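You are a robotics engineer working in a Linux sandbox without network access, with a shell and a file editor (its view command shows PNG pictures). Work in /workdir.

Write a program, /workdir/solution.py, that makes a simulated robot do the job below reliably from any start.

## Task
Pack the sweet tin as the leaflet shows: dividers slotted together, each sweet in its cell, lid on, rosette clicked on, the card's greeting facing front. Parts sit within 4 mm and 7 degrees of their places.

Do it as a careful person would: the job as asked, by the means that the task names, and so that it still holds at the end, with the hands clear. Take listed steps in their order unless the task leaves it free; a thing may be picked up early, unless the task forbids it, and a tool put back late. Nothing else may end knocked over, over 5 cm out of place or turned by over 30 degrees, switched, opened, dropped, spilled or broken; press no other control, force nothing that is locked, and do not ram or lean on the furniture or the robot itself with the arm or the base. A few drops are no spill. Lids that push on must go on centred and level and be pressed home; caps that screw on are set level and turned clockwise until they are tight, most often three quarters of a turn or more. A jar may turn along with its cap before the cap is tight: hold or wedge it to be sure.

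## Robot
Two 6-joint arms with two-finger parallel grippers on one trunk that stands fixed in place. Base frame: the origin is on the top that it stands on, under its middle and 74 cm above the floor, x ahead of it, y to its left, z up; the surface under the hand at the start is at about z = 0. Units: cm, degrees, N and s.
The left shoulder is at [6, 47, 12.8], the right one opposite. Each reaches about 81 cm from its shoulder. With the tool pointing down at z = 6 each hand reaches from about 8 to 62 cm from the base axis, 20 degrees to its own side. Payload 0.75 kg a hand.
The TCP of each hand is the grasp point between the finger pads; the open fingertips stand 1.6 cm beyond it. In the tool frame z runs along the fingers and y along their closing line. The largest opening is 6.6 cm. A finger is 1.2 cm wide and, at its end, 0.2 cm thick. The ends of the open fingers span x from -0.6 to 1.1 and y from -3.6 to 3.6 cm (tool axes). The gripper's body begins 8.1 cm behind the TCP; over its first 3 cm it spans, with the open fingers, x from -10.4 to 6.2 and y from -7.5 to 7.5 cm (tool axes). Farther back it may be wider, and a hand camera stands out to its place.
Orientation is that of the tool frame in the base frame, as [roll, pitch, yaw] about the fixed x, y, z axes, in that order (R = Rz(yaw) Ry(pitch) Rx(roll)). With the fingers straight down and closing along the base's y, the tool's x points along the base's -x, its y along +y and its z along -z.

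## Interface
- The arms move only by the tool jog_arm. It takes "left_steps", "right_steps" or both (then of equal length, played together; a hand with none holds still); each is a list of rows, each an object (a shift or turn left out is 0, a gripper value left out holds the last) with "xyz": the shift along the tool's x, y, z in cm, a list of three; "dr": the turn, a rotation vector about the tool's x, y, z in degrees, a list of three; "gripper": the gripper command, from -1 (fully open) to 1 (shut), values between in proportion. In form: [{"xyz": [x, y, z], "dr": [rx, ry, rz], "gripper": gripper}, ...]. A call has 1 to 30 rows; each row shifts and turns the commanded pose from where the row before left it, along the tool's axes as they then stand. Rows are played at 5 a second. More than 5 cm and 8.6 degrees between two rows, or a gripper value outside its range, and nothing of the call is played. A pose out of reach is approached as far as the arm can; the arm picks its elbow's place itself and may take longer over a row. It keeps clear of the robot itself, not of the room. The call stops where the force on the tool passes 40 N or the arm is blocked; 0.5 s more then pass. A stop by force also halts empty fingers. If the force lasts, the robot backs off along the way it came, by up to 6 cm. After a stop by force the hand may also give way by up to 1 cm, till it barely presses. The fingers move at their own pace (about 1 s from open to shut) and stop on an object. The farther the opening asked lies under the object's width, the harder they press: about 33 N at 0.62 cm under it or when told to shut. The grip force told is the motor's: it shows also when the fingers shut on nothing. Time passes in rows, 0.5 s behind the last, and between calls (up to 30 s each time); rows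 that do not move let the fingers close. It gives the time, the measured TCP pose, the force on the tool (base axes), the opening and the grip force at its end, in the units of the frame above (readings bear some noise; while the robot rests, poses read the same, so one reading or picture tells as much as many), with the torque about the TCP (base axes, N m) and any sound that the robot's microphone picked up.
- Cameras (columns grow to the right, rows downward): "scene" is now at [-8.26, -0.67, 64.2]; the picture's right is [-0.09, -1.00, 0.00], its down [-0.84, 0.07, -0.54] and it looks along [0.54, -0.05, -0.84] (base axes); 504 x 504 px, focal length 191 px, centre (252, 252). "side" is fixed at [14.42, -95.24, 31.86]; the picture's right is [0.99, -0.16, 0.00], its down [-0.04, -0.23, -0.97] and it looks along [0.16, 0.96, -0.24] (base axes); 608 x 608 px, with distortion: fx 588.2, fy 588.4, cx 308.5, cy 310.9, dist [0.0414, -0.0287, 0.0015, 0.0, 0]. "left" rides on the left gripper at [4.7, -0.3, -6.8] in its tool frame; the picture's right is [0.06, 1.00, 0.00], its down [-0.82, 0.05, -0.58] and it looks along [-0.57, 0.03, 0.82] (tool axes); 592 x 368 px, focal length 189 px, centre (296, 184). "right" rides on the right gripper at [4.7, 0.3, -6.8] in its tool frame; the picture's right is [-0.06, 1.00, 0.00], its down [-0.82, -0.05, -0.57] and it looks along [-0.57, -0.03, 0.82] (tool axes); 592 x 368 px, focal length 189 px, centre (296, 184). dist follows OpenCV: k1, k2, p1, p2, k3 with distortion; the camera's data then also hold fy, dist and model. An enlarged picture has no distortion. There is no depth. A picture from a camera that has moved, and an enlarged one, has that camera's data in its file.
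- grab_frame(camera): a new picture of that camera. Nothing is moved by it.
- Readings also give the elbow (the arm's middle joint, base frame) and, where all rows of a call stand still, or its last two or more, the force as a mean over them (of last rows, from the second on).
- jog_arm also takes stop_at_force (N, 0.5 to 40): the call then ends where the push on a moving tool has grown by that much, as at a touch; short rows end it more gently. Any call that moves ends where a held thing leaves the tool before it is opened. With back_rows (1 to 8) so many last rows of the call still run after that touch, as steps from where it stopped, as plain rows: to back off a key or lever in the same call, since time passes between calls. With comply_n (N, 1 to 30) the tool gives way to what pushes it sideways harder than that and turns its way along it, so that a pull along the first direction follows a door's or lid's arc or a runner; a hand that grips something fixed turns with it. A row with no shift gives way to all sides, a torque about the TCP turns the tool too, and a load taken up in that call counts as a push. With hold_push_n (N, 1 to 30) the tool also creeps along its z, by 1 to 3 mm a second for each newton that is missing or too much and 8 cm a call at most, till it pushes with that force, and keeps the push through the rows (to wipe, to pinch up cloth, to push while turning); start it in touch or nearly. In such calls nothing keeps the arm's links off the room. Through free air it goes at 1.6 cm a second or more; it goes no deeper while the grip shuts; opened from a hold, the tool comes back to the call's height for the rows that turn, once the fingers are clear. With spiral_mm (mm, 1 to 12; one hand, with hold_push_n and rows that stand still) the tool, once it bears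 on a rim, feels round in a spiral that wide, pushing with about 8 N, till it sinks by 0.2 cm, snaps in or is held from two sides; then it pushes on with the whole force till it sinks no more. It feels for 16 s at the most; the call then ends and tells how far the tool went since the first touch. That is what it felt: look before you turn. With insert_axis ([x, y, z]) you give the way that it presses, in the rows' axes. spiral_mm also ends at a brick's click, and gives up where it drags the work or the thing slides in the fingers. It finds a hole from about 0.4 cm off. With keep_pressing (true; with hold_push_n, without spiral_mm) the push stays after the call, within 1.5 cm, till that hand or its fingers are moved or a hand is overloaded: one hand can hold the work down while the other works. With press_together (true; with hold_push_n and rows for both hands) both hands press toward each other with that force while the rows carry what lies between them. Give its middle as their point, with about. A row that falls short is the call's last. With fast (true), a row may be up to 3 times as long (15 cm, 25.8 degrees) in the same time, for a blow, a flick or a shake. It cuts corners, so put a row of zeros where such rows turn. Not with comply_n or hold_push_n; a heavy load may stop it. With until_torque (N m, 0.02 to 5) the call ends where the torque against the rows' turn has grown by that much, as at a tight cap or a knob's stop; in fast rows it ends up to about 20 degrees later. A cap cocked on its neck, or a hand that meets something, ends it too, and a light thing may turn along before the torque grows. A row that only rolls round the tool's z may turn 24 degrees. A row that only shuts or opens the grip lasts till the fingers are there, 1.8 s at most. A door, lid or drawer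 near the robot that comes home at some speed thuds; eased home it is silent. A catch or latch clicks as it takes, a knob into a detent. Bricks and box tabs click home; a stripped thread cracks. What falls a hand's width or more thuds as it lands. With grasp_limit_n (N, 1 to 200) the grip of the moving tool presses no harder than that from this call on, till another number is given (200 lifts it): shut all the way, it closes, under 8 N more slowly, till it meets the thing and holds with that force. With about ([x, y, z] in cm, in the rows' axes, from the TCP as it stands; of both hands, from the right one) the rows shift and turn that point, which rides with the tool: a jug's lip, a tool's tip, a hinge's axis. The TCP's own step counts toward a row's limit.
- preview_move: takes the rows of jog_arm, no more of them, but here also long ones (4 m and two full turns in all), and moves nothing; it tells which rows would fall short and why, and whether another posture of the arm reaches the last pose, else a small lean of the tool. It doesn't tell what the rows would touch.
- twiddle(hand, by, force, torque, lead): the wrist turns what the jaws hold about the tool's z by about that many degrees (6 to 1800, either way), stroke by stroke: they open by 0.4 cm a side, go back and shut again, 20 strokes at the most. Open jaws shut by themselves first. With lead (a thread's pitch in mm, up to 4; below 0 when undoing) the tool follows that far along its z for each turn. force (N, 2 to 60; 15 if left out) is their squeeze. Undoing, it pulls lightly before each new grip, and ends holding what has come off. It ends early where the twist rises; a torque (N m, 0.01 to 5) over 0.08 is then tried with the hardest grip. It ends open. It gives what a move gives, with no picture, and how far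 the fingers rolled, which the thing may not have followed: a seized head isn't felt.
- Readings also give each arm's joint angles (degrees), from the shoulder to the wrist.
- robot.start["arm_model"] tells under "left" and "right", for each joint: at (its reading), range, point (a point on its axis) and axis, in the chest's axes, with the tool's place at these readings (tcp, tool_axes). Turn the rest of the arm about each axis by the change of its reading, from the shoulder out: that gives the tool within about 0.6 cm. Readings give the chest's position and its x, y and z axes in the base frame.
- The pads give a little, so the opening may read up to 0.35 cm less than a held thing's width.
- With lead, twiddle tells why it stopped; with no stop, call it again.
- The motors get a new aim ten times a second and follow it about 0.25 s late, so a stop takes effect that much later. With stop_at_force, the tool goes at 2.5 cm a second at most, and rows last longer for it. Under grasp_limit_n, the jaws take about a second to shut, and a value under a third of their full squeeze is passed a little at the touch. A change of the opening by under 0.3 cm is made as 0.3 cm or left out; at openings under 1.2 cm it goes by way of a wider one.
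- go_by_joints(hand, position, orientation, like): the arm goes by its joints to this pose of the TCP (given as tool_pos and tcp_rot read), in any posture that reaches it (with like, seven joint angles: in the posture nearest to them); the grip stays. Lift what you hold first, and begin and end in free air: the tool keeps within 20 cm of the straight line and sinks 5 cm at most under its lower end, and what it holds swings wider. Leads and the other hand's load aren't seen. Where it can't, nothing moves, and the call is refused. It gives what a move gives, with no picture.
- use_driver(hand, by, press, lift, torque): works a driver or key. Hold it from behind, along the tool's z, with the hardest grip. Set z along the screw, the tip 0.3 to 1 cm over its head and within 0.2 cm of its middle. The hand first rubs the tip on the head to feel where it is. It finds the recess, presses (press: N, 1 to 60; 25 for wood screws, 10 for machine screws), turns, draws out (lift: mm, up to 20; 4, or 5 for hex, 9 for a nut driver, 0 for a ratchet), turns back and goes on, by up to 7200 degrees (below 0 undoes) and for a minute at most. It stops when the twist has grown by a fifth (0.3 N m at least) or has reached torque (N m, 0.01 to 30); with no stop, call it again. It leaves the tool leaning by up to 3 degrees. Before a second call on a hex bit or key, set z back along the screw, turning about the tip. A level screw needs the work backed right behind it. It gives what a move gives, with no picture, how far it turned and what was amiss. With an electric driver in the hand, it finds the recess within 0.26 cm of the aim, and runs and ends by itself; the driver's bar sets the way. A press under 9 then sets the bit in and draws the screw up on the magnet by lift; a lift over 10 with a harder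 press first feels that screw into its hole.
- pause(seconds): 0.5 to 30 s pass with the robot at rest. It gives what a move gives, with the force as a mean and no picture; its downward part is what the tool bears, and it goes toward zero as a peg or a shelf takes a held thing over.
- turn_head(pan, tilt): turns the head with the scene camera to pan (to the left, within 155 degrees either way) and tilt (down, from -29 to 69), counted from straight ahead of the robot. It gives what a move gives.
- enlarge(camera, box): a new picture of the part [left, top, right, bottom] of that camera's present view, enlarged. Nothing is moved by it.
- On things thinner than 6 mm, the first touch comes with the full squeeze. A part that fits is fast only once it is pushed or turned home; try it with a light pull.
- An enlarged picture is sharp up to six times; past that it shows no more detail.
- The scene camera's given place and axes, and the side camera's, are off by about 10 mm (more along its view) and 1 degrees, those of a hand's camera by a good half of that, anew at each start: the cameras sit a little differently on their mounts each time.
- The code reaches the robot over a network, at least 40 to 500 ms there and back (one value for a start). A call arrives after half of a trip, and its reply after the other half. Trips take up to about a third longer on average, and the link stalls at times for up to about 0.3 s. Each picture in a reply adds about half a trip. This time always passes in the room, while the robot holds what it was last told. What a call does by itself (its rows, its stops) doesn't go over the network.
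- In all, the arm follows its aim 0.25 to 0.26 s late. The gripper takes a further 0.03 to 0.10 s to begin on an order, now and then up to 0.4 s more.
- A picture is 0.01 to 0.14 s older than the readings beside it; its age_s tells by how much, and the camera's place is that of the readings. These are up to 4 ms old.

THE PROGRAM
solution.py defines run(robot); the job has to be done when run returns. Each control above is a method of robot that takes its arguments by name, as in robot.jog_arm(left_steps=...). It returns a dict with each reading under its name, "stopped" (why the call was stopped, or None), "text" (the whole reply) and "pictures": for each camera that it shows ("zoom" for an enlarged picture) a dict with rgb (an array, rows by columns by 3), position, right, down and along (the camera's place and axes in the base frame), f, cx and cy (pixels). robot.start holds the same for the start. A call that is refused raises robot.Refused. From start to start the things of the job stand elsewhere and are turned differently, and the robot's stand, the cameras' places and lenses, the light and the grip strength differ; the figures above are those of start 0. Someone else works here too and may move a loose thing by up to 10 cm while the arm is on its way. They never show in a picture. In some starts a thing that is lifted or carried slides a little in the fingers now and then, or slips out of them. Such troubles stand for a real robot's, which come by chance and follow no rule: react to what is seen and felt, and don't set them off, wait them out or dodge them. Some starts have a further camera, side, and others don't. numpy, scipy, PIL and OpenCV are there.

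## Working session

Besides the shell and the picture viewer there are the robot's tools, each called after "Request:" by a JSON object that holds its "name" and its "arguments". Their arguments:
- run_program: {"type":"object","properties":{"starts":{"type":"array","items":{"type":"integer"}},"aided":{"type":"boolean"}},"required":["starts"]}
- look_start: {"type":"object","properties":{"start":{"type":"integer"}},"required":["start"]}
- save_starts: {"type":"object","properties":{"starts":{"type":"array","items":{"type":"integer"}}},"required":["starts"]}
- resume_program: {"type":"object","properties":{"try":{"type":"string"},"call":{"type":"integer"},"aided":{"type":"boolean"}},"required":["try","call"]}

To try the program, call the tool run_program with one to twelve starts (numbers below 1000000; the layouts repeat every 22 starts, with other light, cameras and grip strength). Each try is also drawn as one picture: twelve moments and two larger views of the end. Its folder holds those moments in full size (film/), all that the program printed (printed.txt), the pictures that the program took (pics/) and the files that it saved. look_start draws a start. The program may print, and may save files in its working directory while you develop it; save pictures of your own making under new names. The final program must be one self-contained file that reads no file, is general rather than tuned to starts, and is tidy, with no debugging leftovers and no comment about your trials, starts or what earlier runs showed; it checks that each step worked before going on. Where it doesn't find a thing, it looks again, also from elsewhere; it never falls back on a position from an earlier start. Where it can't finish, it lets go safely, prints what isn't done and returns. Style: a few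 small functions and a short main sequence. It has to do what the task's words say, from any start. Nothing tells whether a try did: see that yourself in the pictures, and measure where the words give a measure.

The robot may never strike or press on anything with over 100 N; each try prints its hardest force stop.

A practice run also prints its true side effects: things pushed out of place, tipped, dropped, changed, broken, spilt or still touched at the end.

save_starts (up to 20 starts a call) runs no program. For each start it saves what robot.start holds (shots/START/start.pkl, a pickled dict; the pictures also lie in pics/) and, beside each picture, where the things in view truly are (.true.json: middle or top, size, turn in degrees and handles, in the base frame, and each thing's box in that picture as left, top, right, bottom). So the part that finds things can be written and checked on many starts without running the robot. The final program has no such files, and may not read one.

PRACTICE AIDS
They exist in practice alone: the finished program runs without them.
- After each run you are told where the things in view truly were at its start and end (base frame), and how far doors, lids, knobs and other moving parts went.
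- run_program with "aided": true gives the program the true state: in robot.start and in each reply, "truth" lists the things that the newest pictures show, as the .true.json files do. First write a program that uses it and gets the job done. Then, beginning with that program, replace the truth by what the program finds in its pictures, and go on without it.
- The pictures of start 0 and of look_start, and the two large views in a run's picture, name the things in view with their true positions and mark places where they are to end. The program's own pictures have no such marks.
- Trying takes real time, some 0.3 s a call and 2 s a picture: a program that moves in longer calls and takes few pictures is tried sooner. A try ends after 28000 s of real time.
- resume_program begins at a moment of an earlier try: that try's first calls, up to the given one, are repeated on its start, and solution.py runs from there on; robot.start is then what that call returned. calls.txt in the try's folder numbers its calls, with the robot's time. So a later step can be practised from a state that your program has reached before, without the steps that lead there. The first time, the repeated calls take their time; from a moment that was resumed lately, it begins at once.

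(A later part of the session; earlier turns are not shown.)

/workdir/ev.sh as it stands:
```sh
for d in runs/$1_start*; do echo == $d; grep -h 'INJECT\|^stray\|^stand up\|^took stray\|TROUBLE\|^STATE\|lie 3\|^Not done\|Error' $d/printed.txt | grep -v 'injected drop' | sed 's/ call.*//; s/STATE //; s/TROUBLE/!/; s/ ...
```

Request:
{"name": "run_program", "arguments": {"starts": [128,131,133,134,135,136,137,138]}}

```text
start 128: the program ran to its end; ended at 1560 s after 975 calls; force stops 0; side effects: none; picture: runs/053_start128/film.png
truly, at the start (base frame, cm): sweet tin middle [42.4, 1.3, 2.3], turned -90.0 degrees; long divider middle [38.5, 39.8, 1.6], turned 0.0 degrees; long divider middle [38.5, 43.3, 1.6], turned 0.0 degrees; short divider middle [25.3, -23.0, 1.6], turned -90.0 degrees; short divider middle [28.7, -23.0, 1.6], turned -90.0 degrees; short divider middle [32.1, -23.0, 1.6], turned -90.0 degrees; carrot barfi middle [11.6, 32.8, 1.7], turned 25.0 degrees; pista peda middle [19.3, 40.1, 1.7], turned -85.0 degrees; coconut laddoo middle [49.0, 18.8, 2.1], turned -172.0 degrees; carrot barfi middle [28.0, 25.8, 2.1], turned -78.0 degrees; besan laddoo middle [19.3, 24.2, 1.7], turned -109.0 degrees; carrot barfi middle [28.0, 32.8, 2.1], turned 141.0 degrees; besan laddoo middle [35.3, 21.3, 2.1], turned 52.0 degrees; pista peda middle [42.0, 25.8, 2.1], turned -31.0 degrees; coconut laddoo middle [49.0, 25.8, 2.1], turned 94.0 degrees; besan laddoo middle [35.0, 32.8, 2.1], turned -172.0 degrees
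truly, at the end (base frame, cm): sweet tin middle [20.9, 0.6, 2.3], turned -89.0 degrees; long divider middle [18.1, 0.5, 1.8], turned -89.0 degrees; long divider middle [23.6, 0.6, 1.8], turned -89.0 degrees; short divider middle [20.8, 6.1, 1.8], turned -179.0 degrees; short divider middle [21.0, -5.0, 1.8], turned -179.0 degrees; short divider middle [20.9, 0.5, 1.8], turned -179.0 degrees; carrot barfi middle [20.8, 3.3, 2.3], turned 58.0 degrees; pista peda middle [15.4, -2.2, 2.3], turned -85.0 degrees; coconut laddoo middle [15.6, -7.7, 2.3], turned -172.0 degrees; carrot barfi middle [26.0, 8.9, 2.3], turned -167.0 degrees; besan laddoo middle [20.6, 8.9, 2.3], turned -108.0 degrees; carrot barfi middle [26.6, -7.6, 2.3], turned -54.0 degrees; besan laddoo middle [20.9, -2.3, 2.3], turned 52.0 degrees; pista peda middle [26.3, 3.4, 2.3], turned -1.0 degrees; coconut laddoo middle [26.5, -2.2, 2.3], turned 125.0 degrees; besan laddoo middle [15.3, 3.3, 2.3], turned 157.0 degrees
inspect card 1.21 [0.91 0.92] [-0.04  0.01  0.07 -1.68  0.01  0.26]
STATE s20 call 973 time 1553.2
-------------------------------------------------------------------------------------------------------------------------------------------------------------------------------------------------------------------------------------------------------------------------------------------------------------------------------------------------------------------------------------------------------------------------------------------------------------------------------------------------------------------------------------------------------------------------------------------------------------------------------------------------------------------------------------------------------------------------------------------------------------------------------------------------------------------------------------------------------------------------------------------------------------------------------------------------------------------------------------------------------------------------------------------------------------------------------------------------------------------------------------------------------------------------------------------------------------------------------------------------------------------------------------------------------------------------------------------------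-----------------------------------------------------------------------------------------------------------------------------------------------------------------------------------------------------------------------------------------------------------------------------------------------------------------------------------------------------------------------------------------------------------------------------------------------------------------------------------------------------------------------------------------------------------------------------------------------------------------------------------------------------------------------------------------------------------------------------------------------------------------------------------------------------------------------------------------------------------------------------------------------------------------------------------------------------------------------------------------------------------------------------------------------------------------------------------------------------------------------------------------------

start 131: the program ran to its end; ended at 1663 s after 1084 calls; force stops 0; side effects: none; picture: runs/053_start131/film.png
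truly, at the start (base frame, cm): sweet tin middle [40.3, 1.7, 2.3], turned -96.0 degrees; long divider middle [47.8, 30.5, 1.6], turned -90.0 degrees; long divider middle [51.3, 30.5, 1.6], turned -90.0 degrees; short divider middle [25.3, -23.0, 1.6], turned -90.0 degrees; short divider middle [28.7, -23.0, 1.6], turned -90.0 degrees; short divider middle [32.1, -23.0, 1.6], turned -90.0 degrees; carrot barfi middle [12.8, 25.6, 1.7], turned -65.0 degrees; pista peda middle [18.2, 41.2, 1.7], turned -65.0 degrees; coconut laddoo middle [26.8, 20.0, 2.1], turned 98.0 degrees; carrot barfi middle [25.3, 36.3, 2.1], turned 79.0 degrees; besan laddoo middle [26.9, 27.1, 2.1], turned 137.0 degrees; carrot barfi middle [40.8, 41.0, 2.1], turned 51.0 degrees; besan laddoo middle [33.8, 34.0, 2.1], turned 145.0 degrees; pista peda middle [19.5, 27.7, 1.7], turned 155.0 degrees; coconut laddoo middle [33.8, 20.0, 2.1], turned 4.0 degrees; besan laddoo middle [40.8, 34.0, 2.1], turned 98.0 degrees
truly, at the end (base frame, cm): sweet tin middle [22.2, 0.3, 2.3], turned -90.0 degrees; long divider middle [25.0, 0.2, 1.8], turned -90.0 degrees; long divider middle [19.5, 0.2, 1.8], turned -90.0 degrees; short divider middle [22.3, 5.7, 1.8], turned -180.0 degrees; short divider middle [22.2, -5.4, 1.8], turned 180.0 degrees; short divider middle [22.2, 0.2, 1.8], turned 180.0 degrees; carrot barfi middle [22.1, 3.0, 2.3], turned -34.0 degrees; pista peda middle [16.7, -2.5, 2.3], turned -64.0 degrees; coconut laddoo middle [16.8, 8.6, 2.3], turned 112.0 degrees; carrot barfi middle [27.8, 8.4, 2.3], turned -26.0 degrees; besan laddoo middle [22.2, -2.6, 2.3], turned 138.0 degrees; carrot barfi middle [27.6, -8.0, 2.3], turned -159.0 degrees; besan laddoo middle [22.3, 8.6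, 2.3], turned 115.0 degrees; pista peda middle [27.7, 2.9, 2.3], turned -145.0 degrees; coconut laddoo middle [27.8, -2.6, 2.3], turned 20.0 degrees; besan laddoo middle [16.7, 2.9, 2.3], turned 83.0 degrees
nspect card 1.22 [0.92 0.92] [ 0.03 -0.03  0.05  3.07  0.03  0.12]
STATE s20 call 1082 time 1656.0
----------------------------------------------------------------------------------------------------------------------------------------------------------------------------------------------------------------------------------------------------------------------------------------------------------------------------------------------------------------------------------------------------------------------------------------------------------------------------------------------------------------------------------------------------------------------------------------------------------------------------------------------------------------------------------------------------------------------------------------------------------------------------------------------------------------------------------------------------------------------------------------------------------------------------------------------------------------------------------------------------------------------------------------------------------------------------------------------------------------------------------------------------------------------------------------------------------------------------------------------------------------------------------------------------------------------------------------------------------------------------------------------------------------------------------------------------------------------------------------------------------------------------------------------------------------------------------------------------------------------------------------------------------------------------------------------------------------------------------------------------------------------------------------------------------------------------------------------------------------------------------------------------------------------------------------------------------------------------------------------------------------------------------------------------------------------------------------------------------------------------------------------------------------------------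--------------------------------------------------------------------------------------------------------------------------------------------------------------------------------------------------------------------------------------------------------------------------------------------------------------------

start 133: the program ran to its end; ended at 1665 s after 1060 calls; force stops 0; side effects: none; picture: runs/053_start133/film.png
truly, at the start (base frame, cm): sweet tin middle [36.3, -5.5, 2.3], turned -90.0 degrees; long divider middle [42.8, 25.5, 1.6], turned -90.0 degrees; long divider middle [46.3, 25.5, 1.6], turned -90.0 degrees; short divider middle [20.3, -28.0, 1.6], turned -90.0 degrees; short divider middle [23.7, -28.0, 1.6], turned -90.0 degrees; short divider middle [27.1, -28.0, 1.6], turned -90.0 degrees; carrot barfi middle [14.6, 28.6, 1.7], turned 41.0 degrees; pista peda middle [9.3, 18.5, 1.7], turned 176.0 degrees; coconut laddoo middle [21.8, 15.0, 2.1], turned 98.0 degrees; carrot barfi middle [22.9, 36.4, 2.1], turned -42.0 degrees; besan laddoo middle [22.4, 26.5, 2.1], turned 116.0 degrees; carrot barfi middle [35.8, 36.0, 2.1], turned 51.0 degrees; besan laddoo middle [28.8, 29.0, 2.1], turned 145.0 degrees; pista peda middle [6.3, 32.1, 1.7], turned -78.0 degrees; coconut laddoo middle [28.8, 15.0, 2.1], turned 4.0 degrees; besan laddoo middle [35.8, 29.0, 2.1], turned 98.0 degrees
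truly, at the end (base frame, cm): sweet tin middle [19.1, -2.4, 2.3], turned -90.0 degrees; long divider middle [21.9, -2.5, 1.8], turned -90.0 degrees; long divider middle [16.4, -2.5, 1.8], turned -90.0 degrees; short divider middle [19.1, 3.0, 1.8], turned -179.0 degrees; short divider middle [19.1, -8.0, 1.8], turned -180.0 degrees; short divider middle [19.2, -2.5, 1.8], turned -180.0 degrees; carrot barfi middle [24.6, -10.8, 2.3], turned -124.0 degrees; pista peda middle [19.2, -10.7, 2.3], turned 25.0 degrees; coconut laddoo middle [13.7, 5.8, 2.3], turned 112.0 degrees; carrot barfi middle [24.7, 5.8, 2.3], turned -147.0 degrees; besan laddoo middle [19.0, -5.1, 2.3], turned 116.0 degrees; carrot barfi middle [19.2, 0.4, 2.3], turned 20.0 degrees; besan laddoo middle [13.5, 0.4, 2.3], turned 140.0 degrees; pista peda middle [13.5, -5.2, 2.3], turned -18.0 degrees; coconut laddoo middle [13.6, -10.7, 2.3], turned 108.0 degrees; besan laddoo middle [19.0, 5.9, 2.3], turned 67.0 degrees
nspect card 1.23 [0.93 0.94] [ 0.16 -0.05  0.05  0.35  0.02  0.27]
STATE s20 call 1058 time 1658.8
-------------------------------------------------------------------------------------------------------------------------------------------------------------------------------------------------------------------------------------------------------------------------------------------------------------------------------------------------------------------------------------------------------------------------------------------------------------------------------------------------------------------------------------------------------------------------------------------------------------------------------------------------------------------------------------------------------------------------------------------------------------------------------------------------------------------------------------------------------------------------------------------------------------------------------------------------------------------------------------------------------------------------------------------------------------------------------------------------------------------------------------------------------------------------------------------------------------------------------------------------------------------------------------------------------------------------------------------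-----------------------------------------------------------------------------------------------------------------------------------------------------------------------------------------------------------------------------------------------------------------------------------------------------------------------------------------------------------------------------------------------------------------------------------------------------------------------------------------------------------------------------------------------------------------------------------------------------------------------------------------------------------------------------------------------------------------------------------------------------------------------------------------------------------------------------------------------------------------------------------------------------------------------------------------------------------------------------------------------------------------------------------------------------------------------------------------------------------------------------------------------------

start 134: the program ran to its end; ended at 1409 s after 1028 calls; force stops 0; side effects: none; picture: runs/053_start134/film.png
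truly, at the start (base frame, cm): sweet tin middle [43.6, -5.3, 2.3], turned -90.0 degrees; long divider middle [47.8, 25.5, 1.6], turned -90.0 degrees; long divider middle [51.3, 25.5, 1.6], turned -90.0 degrees; short divider middle [25.3, -28.0, 1.6], turned -90.0 degrees; short divider middle [28.7, -28.0, 1.6], turned -90.0 degrees; short divider middle [32.1, -28.0, 1.6], turned -90.0 degrees; carrot barfi middle [33.3, 38.2, 2.1], turned 66.0 degrees; pista peda middle [14.8, 17.6, 1.7], turned -32.0 degrees; coconut laddoo middle [26.8, 15.0, 2.1], turned 98.0 degrees; carrot barfi middle [20.3, 31.1, 1.7], turned -178.0 degrees; besan laddoo middle [26.1, 31.1, 2.1], turned 99.0 degrees; carrot barfi middle [40.8, 36.0, 2.1], turned 51.0 degrees; besan laddoo middle [33.8, 29.0, 2.1], turned 145.0 degrees; pista peda middle [33.8, 22.0, 2.1], turned -121.0 degrees; coconut laddoo middle [33.8, 15.0, 2.1], turned 4.0 degrees; besan laddoo middle [40.8, 29.0, 2.1], turned 98.0 degrees
truly, at the end (base frame, cm): sweet tin middle [19.4, -2.1, 2.3], turned -90.0 degrees; long divider middle [22.2, -2.2, 1.8], turned -90.0 degrees; long divider middle [16.7, -2.2, 1.8], turned -90.0 degrees; short divider middle [19.5, 3.3, 1.8], turned -180.0 degrees; short divider middle [19.5, -7.7, 1.8], turned 180.0 degrees; short divider middle [19.4, -2.2, 1.8], turned -180.0 degrees; carrot barfi middle [24.9, -10.4, 2.3], turned -144.0 degrees; pista peda middle [24.8, 0.6, 2.3], turned 42.0 degrees; coconut laddoo middle [14.0, -10.4, 2.3], turned 179.0 degrees; carrot barfi middle [24.8, 6.1, 2.3], turned 91.0 degrees; besan laddoo middle [13.9, 0.6, 2.3], turned 98.0 degrees; carrot barfi middle [19.5, 0.5, 2.3], turned 71.0 degrees; besan laddoo middle [19.4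, 6.1, 2.3], turned 114.0 degrees; pista peda middle [19.5, -10.4, 2.3], turned 59.0 degrees; coconut laddoo middle [24.8, -4.9, 2.3], turned 18.0 degrees; besan laddoo middle [19.4, -4.9, 2.3], turned 82.0 degrees
nspect card 1.17 [0.85 0.94] [ 0.19 -0.01  0.06  0.12  0.2   0.36]
STATE s20 call 1026 time 1402.9
----------------------------------------------------------------------------------------------------------------------------------------------------------------------------------------------------------------------------------------------------------------------------------------------------------------------------------------------------------------------------------------------------------------------------------------------------------------------------------------------------------------------------------------------------------------------------------------------------------------------------------------------------------------------------------------------------------------------------------------------------------------------------------------------------------------------------------------------------------------------------------------------------------------------------------------------------------------------------------------------------------------------------------------------------------------------------------------------------------------------------------------------------------------------------------------------------------------------------------------------------------------------------------------------------------------------------------------------------------------------------------------------------------------------------------------------------------------------------------------------------------------------------------------------------------------------------------------------------------------------------------------------------------------------------------------------------------------------------------------------------------------------------------------------------------------------------------------------------------------------------------------------------------------------------------------------------------------------------------------------------------------------------------------------------------------------------------------------------------------------------------------------------------------------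--------------------------------------------------------------------------------------------------------------------------------------------------------------------------------------------------------------------------------------------------------------------------------------------------------------------------

start 135: the program ran to its end; ended at 1804 s after 1033 calls; force stops 0; side effects: none; picture: runs/053_start135/film.png
truly, at the start (base frame, cm): sweet tin middle [40.2, 1.2, 2.3], turned 3.0 degrees; long divider middle [47.8, 30.5, 1.6], turned -90.0 degrees; long divider middle [51.3, 30.5, 1.6], turned -90.0 degrees; short divider middle [25.3, -23.0, 1.6], turned -90.0 degrees; short divider middle [28.7, -23.0, 1.6], turned -90.0 degrees; short divider middle [32.1, -23.0, 1.6], turned -90.0 degrees; carrot barfi middle [33.7, 39.1, 2.1], turned 152.0 degrees; pista peda middle [18.9, 41.8, 1.7], turned -71.0 degrees; coconut laddoo middle [26.8, 20.0, 2.1], turned 98.0 degrees; carrot barfi middle [12.7, 32.5, 1.7], turned -79.0 degrees; besan laddoo middle [19.0, 35.2, 1.7], turned 119.0 degrees; carrot barfi middle [40.8, 41.0, 2.1], turned 51.0 degrees; besan laddoo middle [32.8, 25.6, 2.1], turned 0.0 degrees; pista peda middle [16.8, 25.3, 1.7], turned 147.0 degrees; coconut laddoo middle [33.8, 20.0, 2.1], turned 4.0 degrees; besan laddoo middle [40.8, 34.0, 2.1], turned 98.0 degrees
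truly, at the end (base frame, cm): sweet tin middle [20.3, 3.7, 2.3], turned 0.0 degrees; long divider middle [20.2, 6.4, 1.8], turned 0.0 degrees; long divider middle [20.2, 0.9, 1.8], turned 0.0 degrees; short divider middle [14.6, 3.6, 1.8], turned -90.0 degrees; short divider middle [25.6, 3.6, 1.8], turned -90.0 degrees; short divider middle [20.1, 3.6, 1.8], turned -90.0 degrees; carrot barfi middle [11.9, 9.1, 2.3], turned 137.0 degrees; pista peda middle [23.0, -1.9, 2.3], turned -146.0 degrees; coconut laddoo middle [12.0, -1.9, 2.3], turned -171.0 degrees; carrot barfi middle [17.5, 3.7, 2.3], turned -63.0 degrees; besan laddoo middle [12.0, 3.6, 2.3], turned 135.0 degrees; carrot barfi middle [28.5, 9.2, 2.3], turned -68.0 degrees; besan laddoo middle [17.4, -1.8, 2.3], turned -44.0 degrees; pista peda middle [28.4, 3.7, 2.3], turned -152.0 degrees; coconut laddoo middle [22.9, 9.4, 2.3], turned -10.0 degrees; besan laddoo middle [22.8, 3.7, 2.3], turned 68.0 degrees
hand cannot reach [18.8  9.  13.9]
Not done, as the right hand cannot reach [18.8  9.  13.9]: card
-----------------------------------------------------------------------------------------------------------------------------------------------------------------------------------------------------------------------------------------------------------------------------------------------------------------------------------------------------------------------------------------------------------------------------------------------------------------------------------------------------------------------------------------------------------------------------------------------------------------------------------------------------------------------------------------------------------------------------------------------------------------------------------------------------------------------------------------------------------------------------------------------------------------------------------------------------------------------------------------------------------------------------------------------------------------------------------------------------------------------------------------------------------------------------------------------------------------------------------------------------------------------------------------------------------------------------------------------------------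-------------------------------------------------------------------------------------------------------------------------------------------------------------------------------------------------------------------------------------------------------------------------------------------------------------------------------------------------------------------------------------------------------------------------------------------------------------------------------------------------------------------------------------------------------------------------------------------------------------------------------------------------------------------------------------------------------------------------------------------------------------------------------------------------------------------------------------------------------------------------------------------------------------------------------------------------------------------------------------------------------------------------------------------------------------------------------------------------------------------------------------

start 136: the program ran to its end; ended at 1438 s after 970 calls; force stops 0; side effects: none; picture: runs/053_start136/film.png
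truly, at the start (base frame, cm): sweet tin middle [41.6, 0.9, 2.3], turned -94.0 degrees; long divider middle [47.8, 30.5, 1.6], turned -90.0 degrees; long divider middle [51.3, 30.5, 1.6], turned -90.0 degrees; short divider middle [25.3, -23.0, 1.6], turned -90.0 degrees; short divider middle [28.7, -23.0, 1.6], turned -90.0 degrees; short divider middle [32.1, -23.0, 1.6], turned -90.0 degrees; carrot barfi middle [19.5, 43.6, 1.7], turned 17.0 degrees; pista peda middle [12.4, 24.6, 1.7], turned -96.0 degrees; coconut laddoo middle [26.8, 20.0, 2.1], turned 98.0 degrees; carrot barfi middle [20.2, 30.8, 1.7], turned -91.0 degrees; besan laddoo middle [26.2, 43.4, 2.1], turned -176.0 degrees; carrot barfi middle [40.8, 41.0, 2.1], turned 51.0 degrees; besan laddoo middle [33.8, 34.0, 2.1], turned 145.0 degrees; pista peda middle [33.8, 27.0, 2.1], turned -121.0 degrees; coconut laddoo middle [33.8, 20.0, 2.1], turned 4.0 degrees; besan laddoo middle [40.8, 34.0, 2.1], turned 98.0 degrees
truly, at the end (base frame, cm): sweet tin middle [18.1, 1.2, 2.3], turned -90.0 degrees; long divider middle [20.9, 1.1, 1.8], turned -90.0 degrees; long divider middle [15.4, 1.1, 1.8], turned -90.0 degrees; short divider middle [18.1, 6.7, 1.8], turned 180.0 degrees; short divider middle [18.2, -4.4, 1.8], turned -180.0 degrees; short divider middle [18.1, 1.1, 1.8], turned -180.0 degrees; carrot barfi middle [23.5, 9.4, 2.3], turned -102.0 degrees; pista peda middle [18.1, -7.1, 2.3], turned -81.0 degrees; coconut laddoo middle [12.6, -7.1, 2.3], turned -173.0 degrees; carrot barfi middle [23.5, -7.0, 2.3], turned 90.0 degrees; besan laddoo middle [18.1, 9.5, 2.3], turned 138.0 degrees; carrot barfi middle [18.1, 4.1, 2.3], turned 21.0 degrees; besan laddoo middle [12.5, 3.9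, 2.3], turned 145.0 degrees; pista peda middle [12.7, -1.7, 2.3], turned -122.0 degrees; coconut laddoo middle [23.6, -1.5, 2.3], turned 49.0 degrees; besan laddoo middle [18.2, -1.7, 2.3], turned 68.0 degrees
inspect card 1.23 [0.93 0.93] [ 0.12 -0.04  0.06  0.29 -0.01  0.64]
STATE s20 call 968 time 1431.8
--------------------------------------------------------------------------------------------------------------------------------------------------------------------------------------------------------------------------------------------------------------------------------------------------------------------------------------------------------------------------------------------------------------------------------------------------------------------------------------------------------------------------------------------------------------------------------------------------------------------------------------------------------------------------------------------------------------------------------------------------------------------------------------------------------------------------------------------------------------------------------------------------------------------------------------------------------------------------------------------------------------------------------------------------------------------------------------------------------------------------------------------------------------------------------------------------------------------------------------------------------------------------------------------------------------------------------------------------------------------------------------------------------------------------------------------------------------------------------------------------------------------------------------------------------------------------------------------------------------------------------------------------------------------------------------------------------------------------------------------------------------------------------------------------------------------------------------------------------------------------------------------------------------------------------------------------------------------------------------------------------------------------------------------------------------------------------------------------------------------------------------------------------------------------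----------------------------------------------------------------------------------------------------------------------------------------------------------------------------------------------------------------------------------------------------------------------------------------------------------------------

start 137: the program ran to its end; ended at 1511 s after 1145 calls; force stops 0; side effects: none; picture: runs/053_start137/film.png
truly, at the start (base frame, cm): sweet tin middle [39.9, -3.4, 2.3], turned -92.0 degrees; long divider middle [47.8, 25.5, 1.6], turned -90.0 degrees; long divider middle [51.3, 25.5, 1.6], turned -90.0 degrees; short divider middle [25.3, -28.0, 1.6], turned -90.0 degrees; short divider middle [28.7, -28.0, 1.6], turned -90.0 degrees; short divider middle [32.1, -28.0, 1.6], turned -90.0 degrees; carrot barfi middle [33.3, 27.0, 2.1], turned 114.0 degrees; pista peda middle [26.8, 22.0, 2.1], turned 4.0 degrees; coconut laddoo middle [26.8, 15.0, 2.1], turned 98.0 degrees; carrot barfi middle [15.3, 36.1, 1.7], turned 120.0 degrees; besan laddoo middle [11.5, 23.2, 1.7], turned 24.0 degrees; carrot barfi middle [40.8, 36.0, 2.1], turned 51.0 degrees; besan laddoo middle [32.7, 34.7, 2.1], turned 122.0 degrees; pista peda middle [27.1, 27.9, 2.1], turned -83.0 degrees; coconut laddoo middle [33.8, 15.0, 2.1], turned 4.0 degrees; besan laddoo middle [40.8, 29.0, 2.1], turned 98.0 degrees
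truly, at the end (base frame, cm): sweet tin middle [19.8, -2.7, 2.3], turned -90.0 degrees; long divider middle [22.5, -2.8, 1.8], turned -90.0 degrees; long divider middle [17.0, -2.8, 1.8], turned -90.0 degrees; short divider middle [19.8, -8.2, 1.8], turned -179.0 degrees; short divider middle [19.8, 2.8, 1.8], turned -180.0 degrees; short divider middle [19.7, -2.8, 1.8], turned -180.0 degrees; carrot barfi middle [25.1, 5.6, 2.3], turned 24.0 degrees; pista peda middle [19.9, -10.9, 2.3], turned -175.0 degrees; coconut laddoo middle [14.1, 5.5, 2.3], turned 113.0 degrees; carrot barfi middle [19.8, 0.1, 2.3], turned 135.0 degrees; besan laddoo middle [14.2, 0.2, 2.3], turned 69.0 degrees; carrot barfi middle [25.4, -10.9, 2.3], turned -91.0 degrees; besan laddoo middle [19.7, -5.4, 2.3], turned 108.0 degrees; pista peda middle [25.3, 0.0, 2.3], turned -37.0 degrees; coconut laddoo middle [14.3, -10.9, 2.3], turned 94.0 degrees; besan laddoo middle [19.7, 5.5, 2.3], turned 68.0 degrees
nspect card 1.22 [0.92 0.93] [-0.06 -0.02  0.06  0.06  0.06  0.7 ]
STATE s20 call 1143 time 1505.8
----------------------------------------------------------------------------------------------------------------------------------------------------------------------------------------------------------------------------------------------------------------------------------------------------------------------------------------------------------------------------------------------------------------------------------------------------------------------------------------------------------------------------------------------------------------------------------------------------------------------------------------------------------------------------------------------------------------------------------------------------------------------------------------------------------------------------------------------------------------------------------------------------------------------------------------------------------------------------------------------------------------------------------------------------------------------------------------------------------------------------------------------------------------------------------------------------------------------------------------------------------------------------------------------------------------------------------------------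--------------------------------------------------------------------------------------------------------------------------------------------------------------------------------------------------------------------------------------------------------------------------------------------------------------------------------------------------------------------------------------------------------------------------------------------------------------------------------------------------------------------------------------------------------------------------------------------------------------------------------------------------------------------------------------------------------------------------------------------------------------------------------------------------------------------------------------------------------------------------------------------------------------------------------------------------------------------------------------------------------------------------------------------------------------------------------------------------------------------------------------------------

start 138: the program ran to its end; ended at 1597 s after 1027 calls; force stops 0; side effects: none; picture: runs/053_start138/film.png
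truly, at the start (base frame, cm): sweet tin middle [43.1, 1.7, 2.3], turned -89.0 degrees; long divider middle [47.8, 30.5, 1.6], turned -90.0 degrees; long divider middle [51.3, 30.5, 1.6], turned -90.0 degrees; short divider middle [25.3, -23.0, 1.6], turned -90.0 degrees; short divider middle [28.7, -23.0, 1.6], turned -90.0 degrees; short divider middle [32.1, -23.0, 1.6], turned -90.0 degrees; carrot barfi middle [29.7, 43.0, 2.1], turned -114.0 degrees; pista peda middle [26.8, 27.0, 2.1], turned 4.0 degrees; coconut laddoo middle [26.8, 20.0, 2.1], turned 98.0 degrees; carrot barfi middle [13.9, 25.9, 1.7], turned 0.0 degrees; besan laddoo middle [17.9, 34.0, 1.7], turned 174.0 degrees; carrot barfi middle [40.8, 41.0, 2.1], turned 51.0 degrees; besan laddoo middle [31.3, 35.2, 2.1], turned -129.0 degrees; pista peda middle [33.8, 27.0, 2.1], turned -121.0 degrees; coconut laddoo middle [33.8, 20.0, 2.1], turned 4.0 degrees; besan laddoo middle [40.8, 34.0, 2.1], turned 98.0 degrees
truly, at the end (base frame, cm): sweet tin middle [19.2, 0.7, 2.3], turned -89.0 degrees; long divider middle [21.9, 0.7, 1.8], turned -89.0 degrees; long divider middle [16.4, 0.6, 1.8], turned -89.0 degrees; short divider middle [19.0, 6.1, 1.8], turned -179.0 degrees; short divider middle [19.2, -4.9, 1.8], turned -179.0 degrees; short divider middle [19.2, 0.6, 1.8], turned -179.0 degrees; carrot barfi middle [24.5, 8.9, 2.3], turned 128.0 degrees; pista peda middle [24.6, 3.4, 2.3], turned 51.0 degrees; coconut laddoo middle [13.6, 8.8, 2.3], turned 99.0 degrees; carrot barfi middle [19.2, 3.4, 2.3], turned 33.0 degrees; besan laddoo middle [19.2, -2.0, 2.3], turned 175.0 degrees; carrot barfi middle [24.7, -7.4, 2.3], turned -157.0 degrees; besan laddoo middle [19.0, 9.0,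 2.3], turned -159.0 degrees; pista peda middle [13.7, -2.2, 2.3], turned -119.0 degrees; coconut laddoo middle [24.6, -2.1, 2.3], turned 50.0 degrees; besan laddoo middle [13.5, 3.3, 2.3], turned 52.0 degrees
nspect card 1.21 [0.91 0.94] [ 0.1  -0.07  0.06  0.18 -0.08  0.12]
STATE s20 call 1025 time 1590.4
---------------------------------------------------------------------------------------------------------------------------------------------------------------------------------------------------------------------------------------------------------------------------------------------------------------------------------------------------------------------------------------------------------------------------------------------------------------------------------------------------------------------------------------------------------------------------------------------------------------------------------------------------------------------------------------------------------------------------------------------------------------------------------------------------------------------------------------------------------------------------------------------------------------------------------------------------------------------------------------------------------------------------------------------------------------------------------------------------------------------------------------------------------------------------------------------------------------------------------------------------------------------------------------------------------------------------------------------------------------------------------------------------------------------------------------------------------------------------------------------------------------------------------------------------------------------------------------------------------------------------------------------------------------------------------------------------------------------------------------------------------------------------------------------------------------------------------------------------------------------------------------------------------------------------------------------------------------------------------------------------------------------------------------------------------------------------------------------------------------------------------------------------------------------------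---------------------------------------------------------------------------------------------------------------------------------------------------------------------------------------------------------------------------------------------------------------------------------------------------------------------
```

```bash
cd /workdir; bash ev.sh 053 900; for d in runs/053*; do echo $d $(grep -h '^swing\|^short' $d/printed.txt | sed 's/swing //' | tr '\n' ';'); done;  awk '/^STATE s17 /{p=1} p{print}' runs/053_start135/printed.txt | grep -v 'scene\|^---' | cut -c1-170 | head -70
```

```text
== runs/053_start128
s0|s1|s2|s3|s4|s5|s6|s7|! stopped in row 7 the held thing left the tool|s8|s9|s10|! stopped in row 7 the held thing left the tool|s11|s12|s13|s14|s15|s16|s17|s18|s19|s20|

== runs/053_start131
s0|s1|s2|s3|s4|s5|s6|s7|s8|s9|s10|s11|s12|s13|s14|s15|s16|s17|s18|s19|s20|

== runs/053_start133
s0|s1|s2|s3|! a short divider has gone astray|s4|s5|s6|s7|s8|s9|s10|s11|s12|s13|s14|s15|s16|s17|! the right arm fell short: stopped in row 7 (right hand): the held thing left the tool|s18|s19|s20|

== runs/053_start134
s0|s1|s2|s3|s4|s5|s6|s7|! stopped in row 13 the held thing left the tool|s8|s9|s10|s11|s12|s13|s14|s15|! the W is not where it was|! stopped in row 7 the held thing left the tool|s16|s17|s18|s19|s20|

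== runs/053_start135
s0|s1|s2|s3|s4|s5|! the R is not where it was|s6|s7|s8|s9|s10|s11|s12|s13|s14|s15|s16|s17|s18|s19|! the right hand cannot reach [18.9 8.9 13.9]|! the right hand cannot reach [18.8 9. 13.9]|Not done, as the right hand cannot reach [18.8 9. 13.9]: card|

== runs/053_start136
s0|s1|s2|s3|s4|s5|s6|s7|s8|s9|s10|s11|s12|s13|s14|s15|s16|s17|s18|s19|s20|

== runs/053_start137
s0|s1|s2|! the short divider is not between the fingers|s3|s4|s5|! stopped in row 13 the held thing left the tool| #191|stray R 3 [33.53 25.24 2.33] 3.0 9.6|s6|s7|s8|s9|s10|s11|s12|s13|s14|s15|s16|s17|s18|s19|s20|

== runs/053_start138
s0|s1|s2|s3|s4|s5|s6|s7|s8|s9|! stopped in row 22 the held thing left the tool|s10|s11|! stopped in row 6 the held thing left the tool|s12|s13|s14|s15|s16|s17|s18|! the rosette is not where it was|s19|s20|

runs/053_start128 -0.5;-0.5;7.0;fits [0.73 0.95] [0. 0.83];2.0;fits [0.7 0.92] [0.73 0.97];-0.5;
runs/053_start131 4.5;fits [0. 0.72] [0.7 0.84];4.5;fits [0.73 0.93] [0. 0.85];-0.5;-0.5;-1.0;-0.5;-0.5;short 0.49;
runs/053_start133 2.0;fits [0.74 0.96] [0.41 0.96];-0.5;6.5;fits [0.36 0.83] [0.77 0.93];short 0.45;2.0;fits [0.39 0.9 ] [0.77 0.92];short 0.52;5.5;fits [0.46 0.84] [0.84 0.93];
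runs/053_start134 1.5;fits [0.74 0.94] [0.84 0.96];-0.5;7.0;fits [0.46 0.8 ] [0.78 0.92];short 0.58;2.0;fits [0.43 0.88] [0.84 0.92];4.5;fits [0.41 0.84] [0.85 0.92];
runs/053_start135 -0.5;-0.5;-0.5;-0.5;-1.0;
runs/053_start136 -0.5;-1.0;-0.5;0.0;-0.5;
runs/053_start137 -0.5;-0.5;-0.5;3.5;fits [0.41 0.86] [0.85 0.94];short 0.64;-0.5;
runs/053_start138 -0.5;-0.5;short 0.68;-0.5;-0.5;-0.5;
STATE s17 call 791 time 1405.9
  #297 tin q0.83 w0.71 n734 d [ 0.51  0.54 -0.14  0.47  0.27  0.25]
  #298 carrot barfi q1.00 w0.86 n37 d [ 0.02 -0.03 -0.    0.   -0.    0.  ]
recheck carrot barfi True [ 0.02 -0.03 -0.  ]
  #299 carrot barfi q0.97 w0.85 n34 d [ 0.03  0.07 -0.    0.   -0.   -0.  ]
recheck carrot barfi True [ 0.03  0.07 -0.  ]
  #300 carrot barfi q1.00 w0.85 n34 d [ 0.07  0.05 -0.    0.    0.   -0.  ]
recheck carrot barfi True [ 0.07  0.05 -0.  ]
  #301 besan laddoo q0.90 w0.78 n49 d [ 0.09  0.04  0.01  0.    0.   -0.  ]
recheck besan laddoo True [0.09 0.04 0.01]
  #302 besan laddoo q0.89 w0.76 n38 d [-0.07 -0.1  -0.   -0.   -0.    0.  ]
recheck besan laddoo True [-0.07 -0.1  -0.  ]
  #303 besan laddoo q0.91 w0.82 n43 d [-0.02 -0.01  0.01 -0.   -0.    0.  ]
recheck besan laddoo True [-0.02 -0.01  0.01]
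  #304 pista peda q0.94 w0.83 n34 d [-0.06 -0.03 -0.01  0.    0.    0.  ]
recheck pista peda True [-0.06 -0.03 -0.01]
  #305 pista peda q0.88 w0.75 n33 d [-0.09 -0.01 -0.01  0.   -0.   -0.  ]
recheck pista peda True [-0.09 -0.01 -0.01]
  #306 pista peda q0.89 w0.76 n35 d [ 0.08  0.03 -0.01  0.   -0.   -0.  ]
recheck pista peda True [ 0.08  0.03 -0.01]
  #307 coconut laddoo q0.87 w0.70 n30 d [-0.15  0.05  0.   -0.   -0.   -0.  ]
recheck coconut laddoo True [-0.15  0.05  0.  ]
  #308 coconut laddoo q0.88 w0.78 n34 d [ 0.02 -0.16  0.01 -0.   -0.    0.  ]
recheck coconut laddoo True [ 0.02 -0.16  0.01]
  #309 coconut laddoo q0.97 w0.80 n29 d [-0.01  0.06  0.    0.   -0.    0.  ]
recheck coconut laddoo True [-0.01  0.06  0.  ]
STATE s17 call 796 time 1418.5
plan lid right 4.11 [ 46.27 -29.6    0.36  -0.     0.   -89.95] [22.21  2.64  3.6   0.    0.    0.25] [  0.  -0. -90.]
  #318 lid q0.99 w0.95 n218 d [ 0.17 -0.51  0.38 -0.   -0.   -0.28]
  #319 lid q0.99 w0.94 n263 d [-0.01  0.05 -0.01 -0.   -0.   -0.1 ]
  #320 lid q0.87 w0.66 n253 d [ 0.    0.02  0.02  0.   -0.    0.01]
took lid 2.11 [-0.04  0.01 -0.03  0.08 -0.13 -0.02]
  #321 tin under the lid q0.75 w0.71 n417 d [ 0.01 -0.11  0.   -0.53 -0.92 -0.16]
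  #322 lid q0.80 w0.75 n174 d [ 0.02 -0.01 -0.01 -0.24 -0.12 -0.08]
stage 0 miss [-0.09 -0.03  1.37 -0.02  0.99  0.15] held [ -0.46  -0.02  -3.14  -0.32   0.25 -90.1 ]
  #323 tin under the lid q0.77 w0.69 n443 d [ 0.04 -0.01 -0.02 -0.56 -0.86 -0.03]
  #324 lid q0.80 w0.74 n200 d [ 0.01 -0.   -0.    0.01  0.01  0.07]
stage 0 miss [ 0.02  0.04 -0.13 -0.01 -0.15 -0.11] held [ -0.46  -0.03  -3.14  -0.3    0.25 -90.03]
  #325 tin under the lid q0.76 w0.60 n432 d [-0.01  0.02  0.   -0.48 -0.83 -0.04]
  #326 lid q0.81 w0.73 n199 d [-0.   -0.01  0.   -0.   -0.01 -0.03]
stage 1 miss [-0.01 -0.04 -0.02 -0.08 -0.11 -0.03] held [ -0.47  -0.03  -3.14  -0.31   0.25 -90.06]
down [ 0.06 -0.02  0.35  0.22 -0.13 -0.05] [0.4, 1.8, 2.8]
pressed 28 [ 0.17  0.33  0.06  2.52 -0.73 -0.19] 
  #327 lid q0.97 w0.92 n229 d [ 0.06  0.19  0.08 -0.63 -0.09  0.21]
inspect lid 0.97 [0.92 0.93] [ 0.06  0.19  0.08 -0.63 -0.09  0.21]
STATE s18 call 840 time 1505.2
plan rosette right 1.85 [ 33.56 -39.75   0.07   0.     0.    15.  ] [22.25  2.54  6.6   0.    0.   75.04] [ 0. -0.  0.]
  #329 rosette q0.98 w0.96 n308 d [-0.74  0.64  0.67  0.   -0.   -0.  ]
  #330 rosette q0.98 w0.95 n294 d [-0.   -0.01 -0.02  0.   -0.   -0.  ]
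  #331 rosette q0.97 w0.95 n232 d [ 0.05 -0.01 -0.04  0.   -0.   -0.  ]
took rosette 3.06 [-0.05  0.04 -0.15 -0.03 -0.17 -0.15]
  #332 closed tin q0.83 w0.69 n210 d [ 0.03  0.11  0.07 -0.75  0.03  0.23]
  #333 rosette q0.63 w0.34 n291 d [-0.05 -0.04  0.07 -0.   -0.   -0.  ]
stage 0 miss [-0.24 -0.06  1.43  0.03 -0.63 -0.16] held [-0.51 -0.04 -2.08 -0.03  0.17 -0.15]
  #334 closed tin q0.87 w0.74 n223 d [-0.02  0.05  0.07 -0.69  0.01  0.05]
  #335 rosette q0.73 w0.64 n301 d [-0.01 -0.02 -0.08 -0.    0.   -0.  ]
stage 0 miss [ 0.   -0.   -0.12  0.12  0.13 -0.05] held [-0.52 -0.06 -2.15 -0.03  0.17 -0.15]
  #336 closed tin q0.93 w0.88 n222 d [ 0.04 -0.02  0.06 -0.6   0.01 -0.08]
  #337 rosette q0.75 w0.67 n306 d [-0.04 -0.01  0.09 -0.   -0.    0.  ]
stage 1 miss [-0.03  0.01  0.08 -0.01  0.11  0.09] held [-0.56 -0.07 -2.06 -0.03  0.17 -0.15]
down [ 0.09 -0.    0.62 -0.01 -0.29  0.01] [1.7, 8.1, 4.0]
pressed 5 [ 0.09 -0.01  0.6  -0.11 -0.49  0.09] 
  #338 closed tin q0.86 w0.77 n210 d [-0.01  0.07  0.05 -0.61  0.05  0.05]
  #339 rosette q0.58 w0.24 n302 d [-0.01  0.01 -0.02 -0.    0.    0.  ]
stage 0 miss [ 0.08  0.01  0.74 -0.12 -0.91  0.06] held [-0.57 -0.05 -2.08 -0.03  0.17 -0.15]
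  #340 closed tin q0.83 w0.74 n220 d [-0.01 -0.07  0.06 -0.74  0.04 -0.03]
  #341 rosette q0.75 w0.69 n304 d [-0.02 -0.   -0.02 -0.    0.   -0.  ]
stage 0 miss [ 0.02  0.   -0.01  0.01 -0.04  0.11] held [-0.59 -0.06 -2.1  -0.03  0.17 -0.15]
  #342 closed tin q0.97 w0.91 n216 d [ 0.01  0.02  0.08 -0.61 -0.02 -0.05]
  #343 rosette q0.72 w0.57 n302 d [-0.01 -0.    0.07 -0.   -0.   -0.  ]
```

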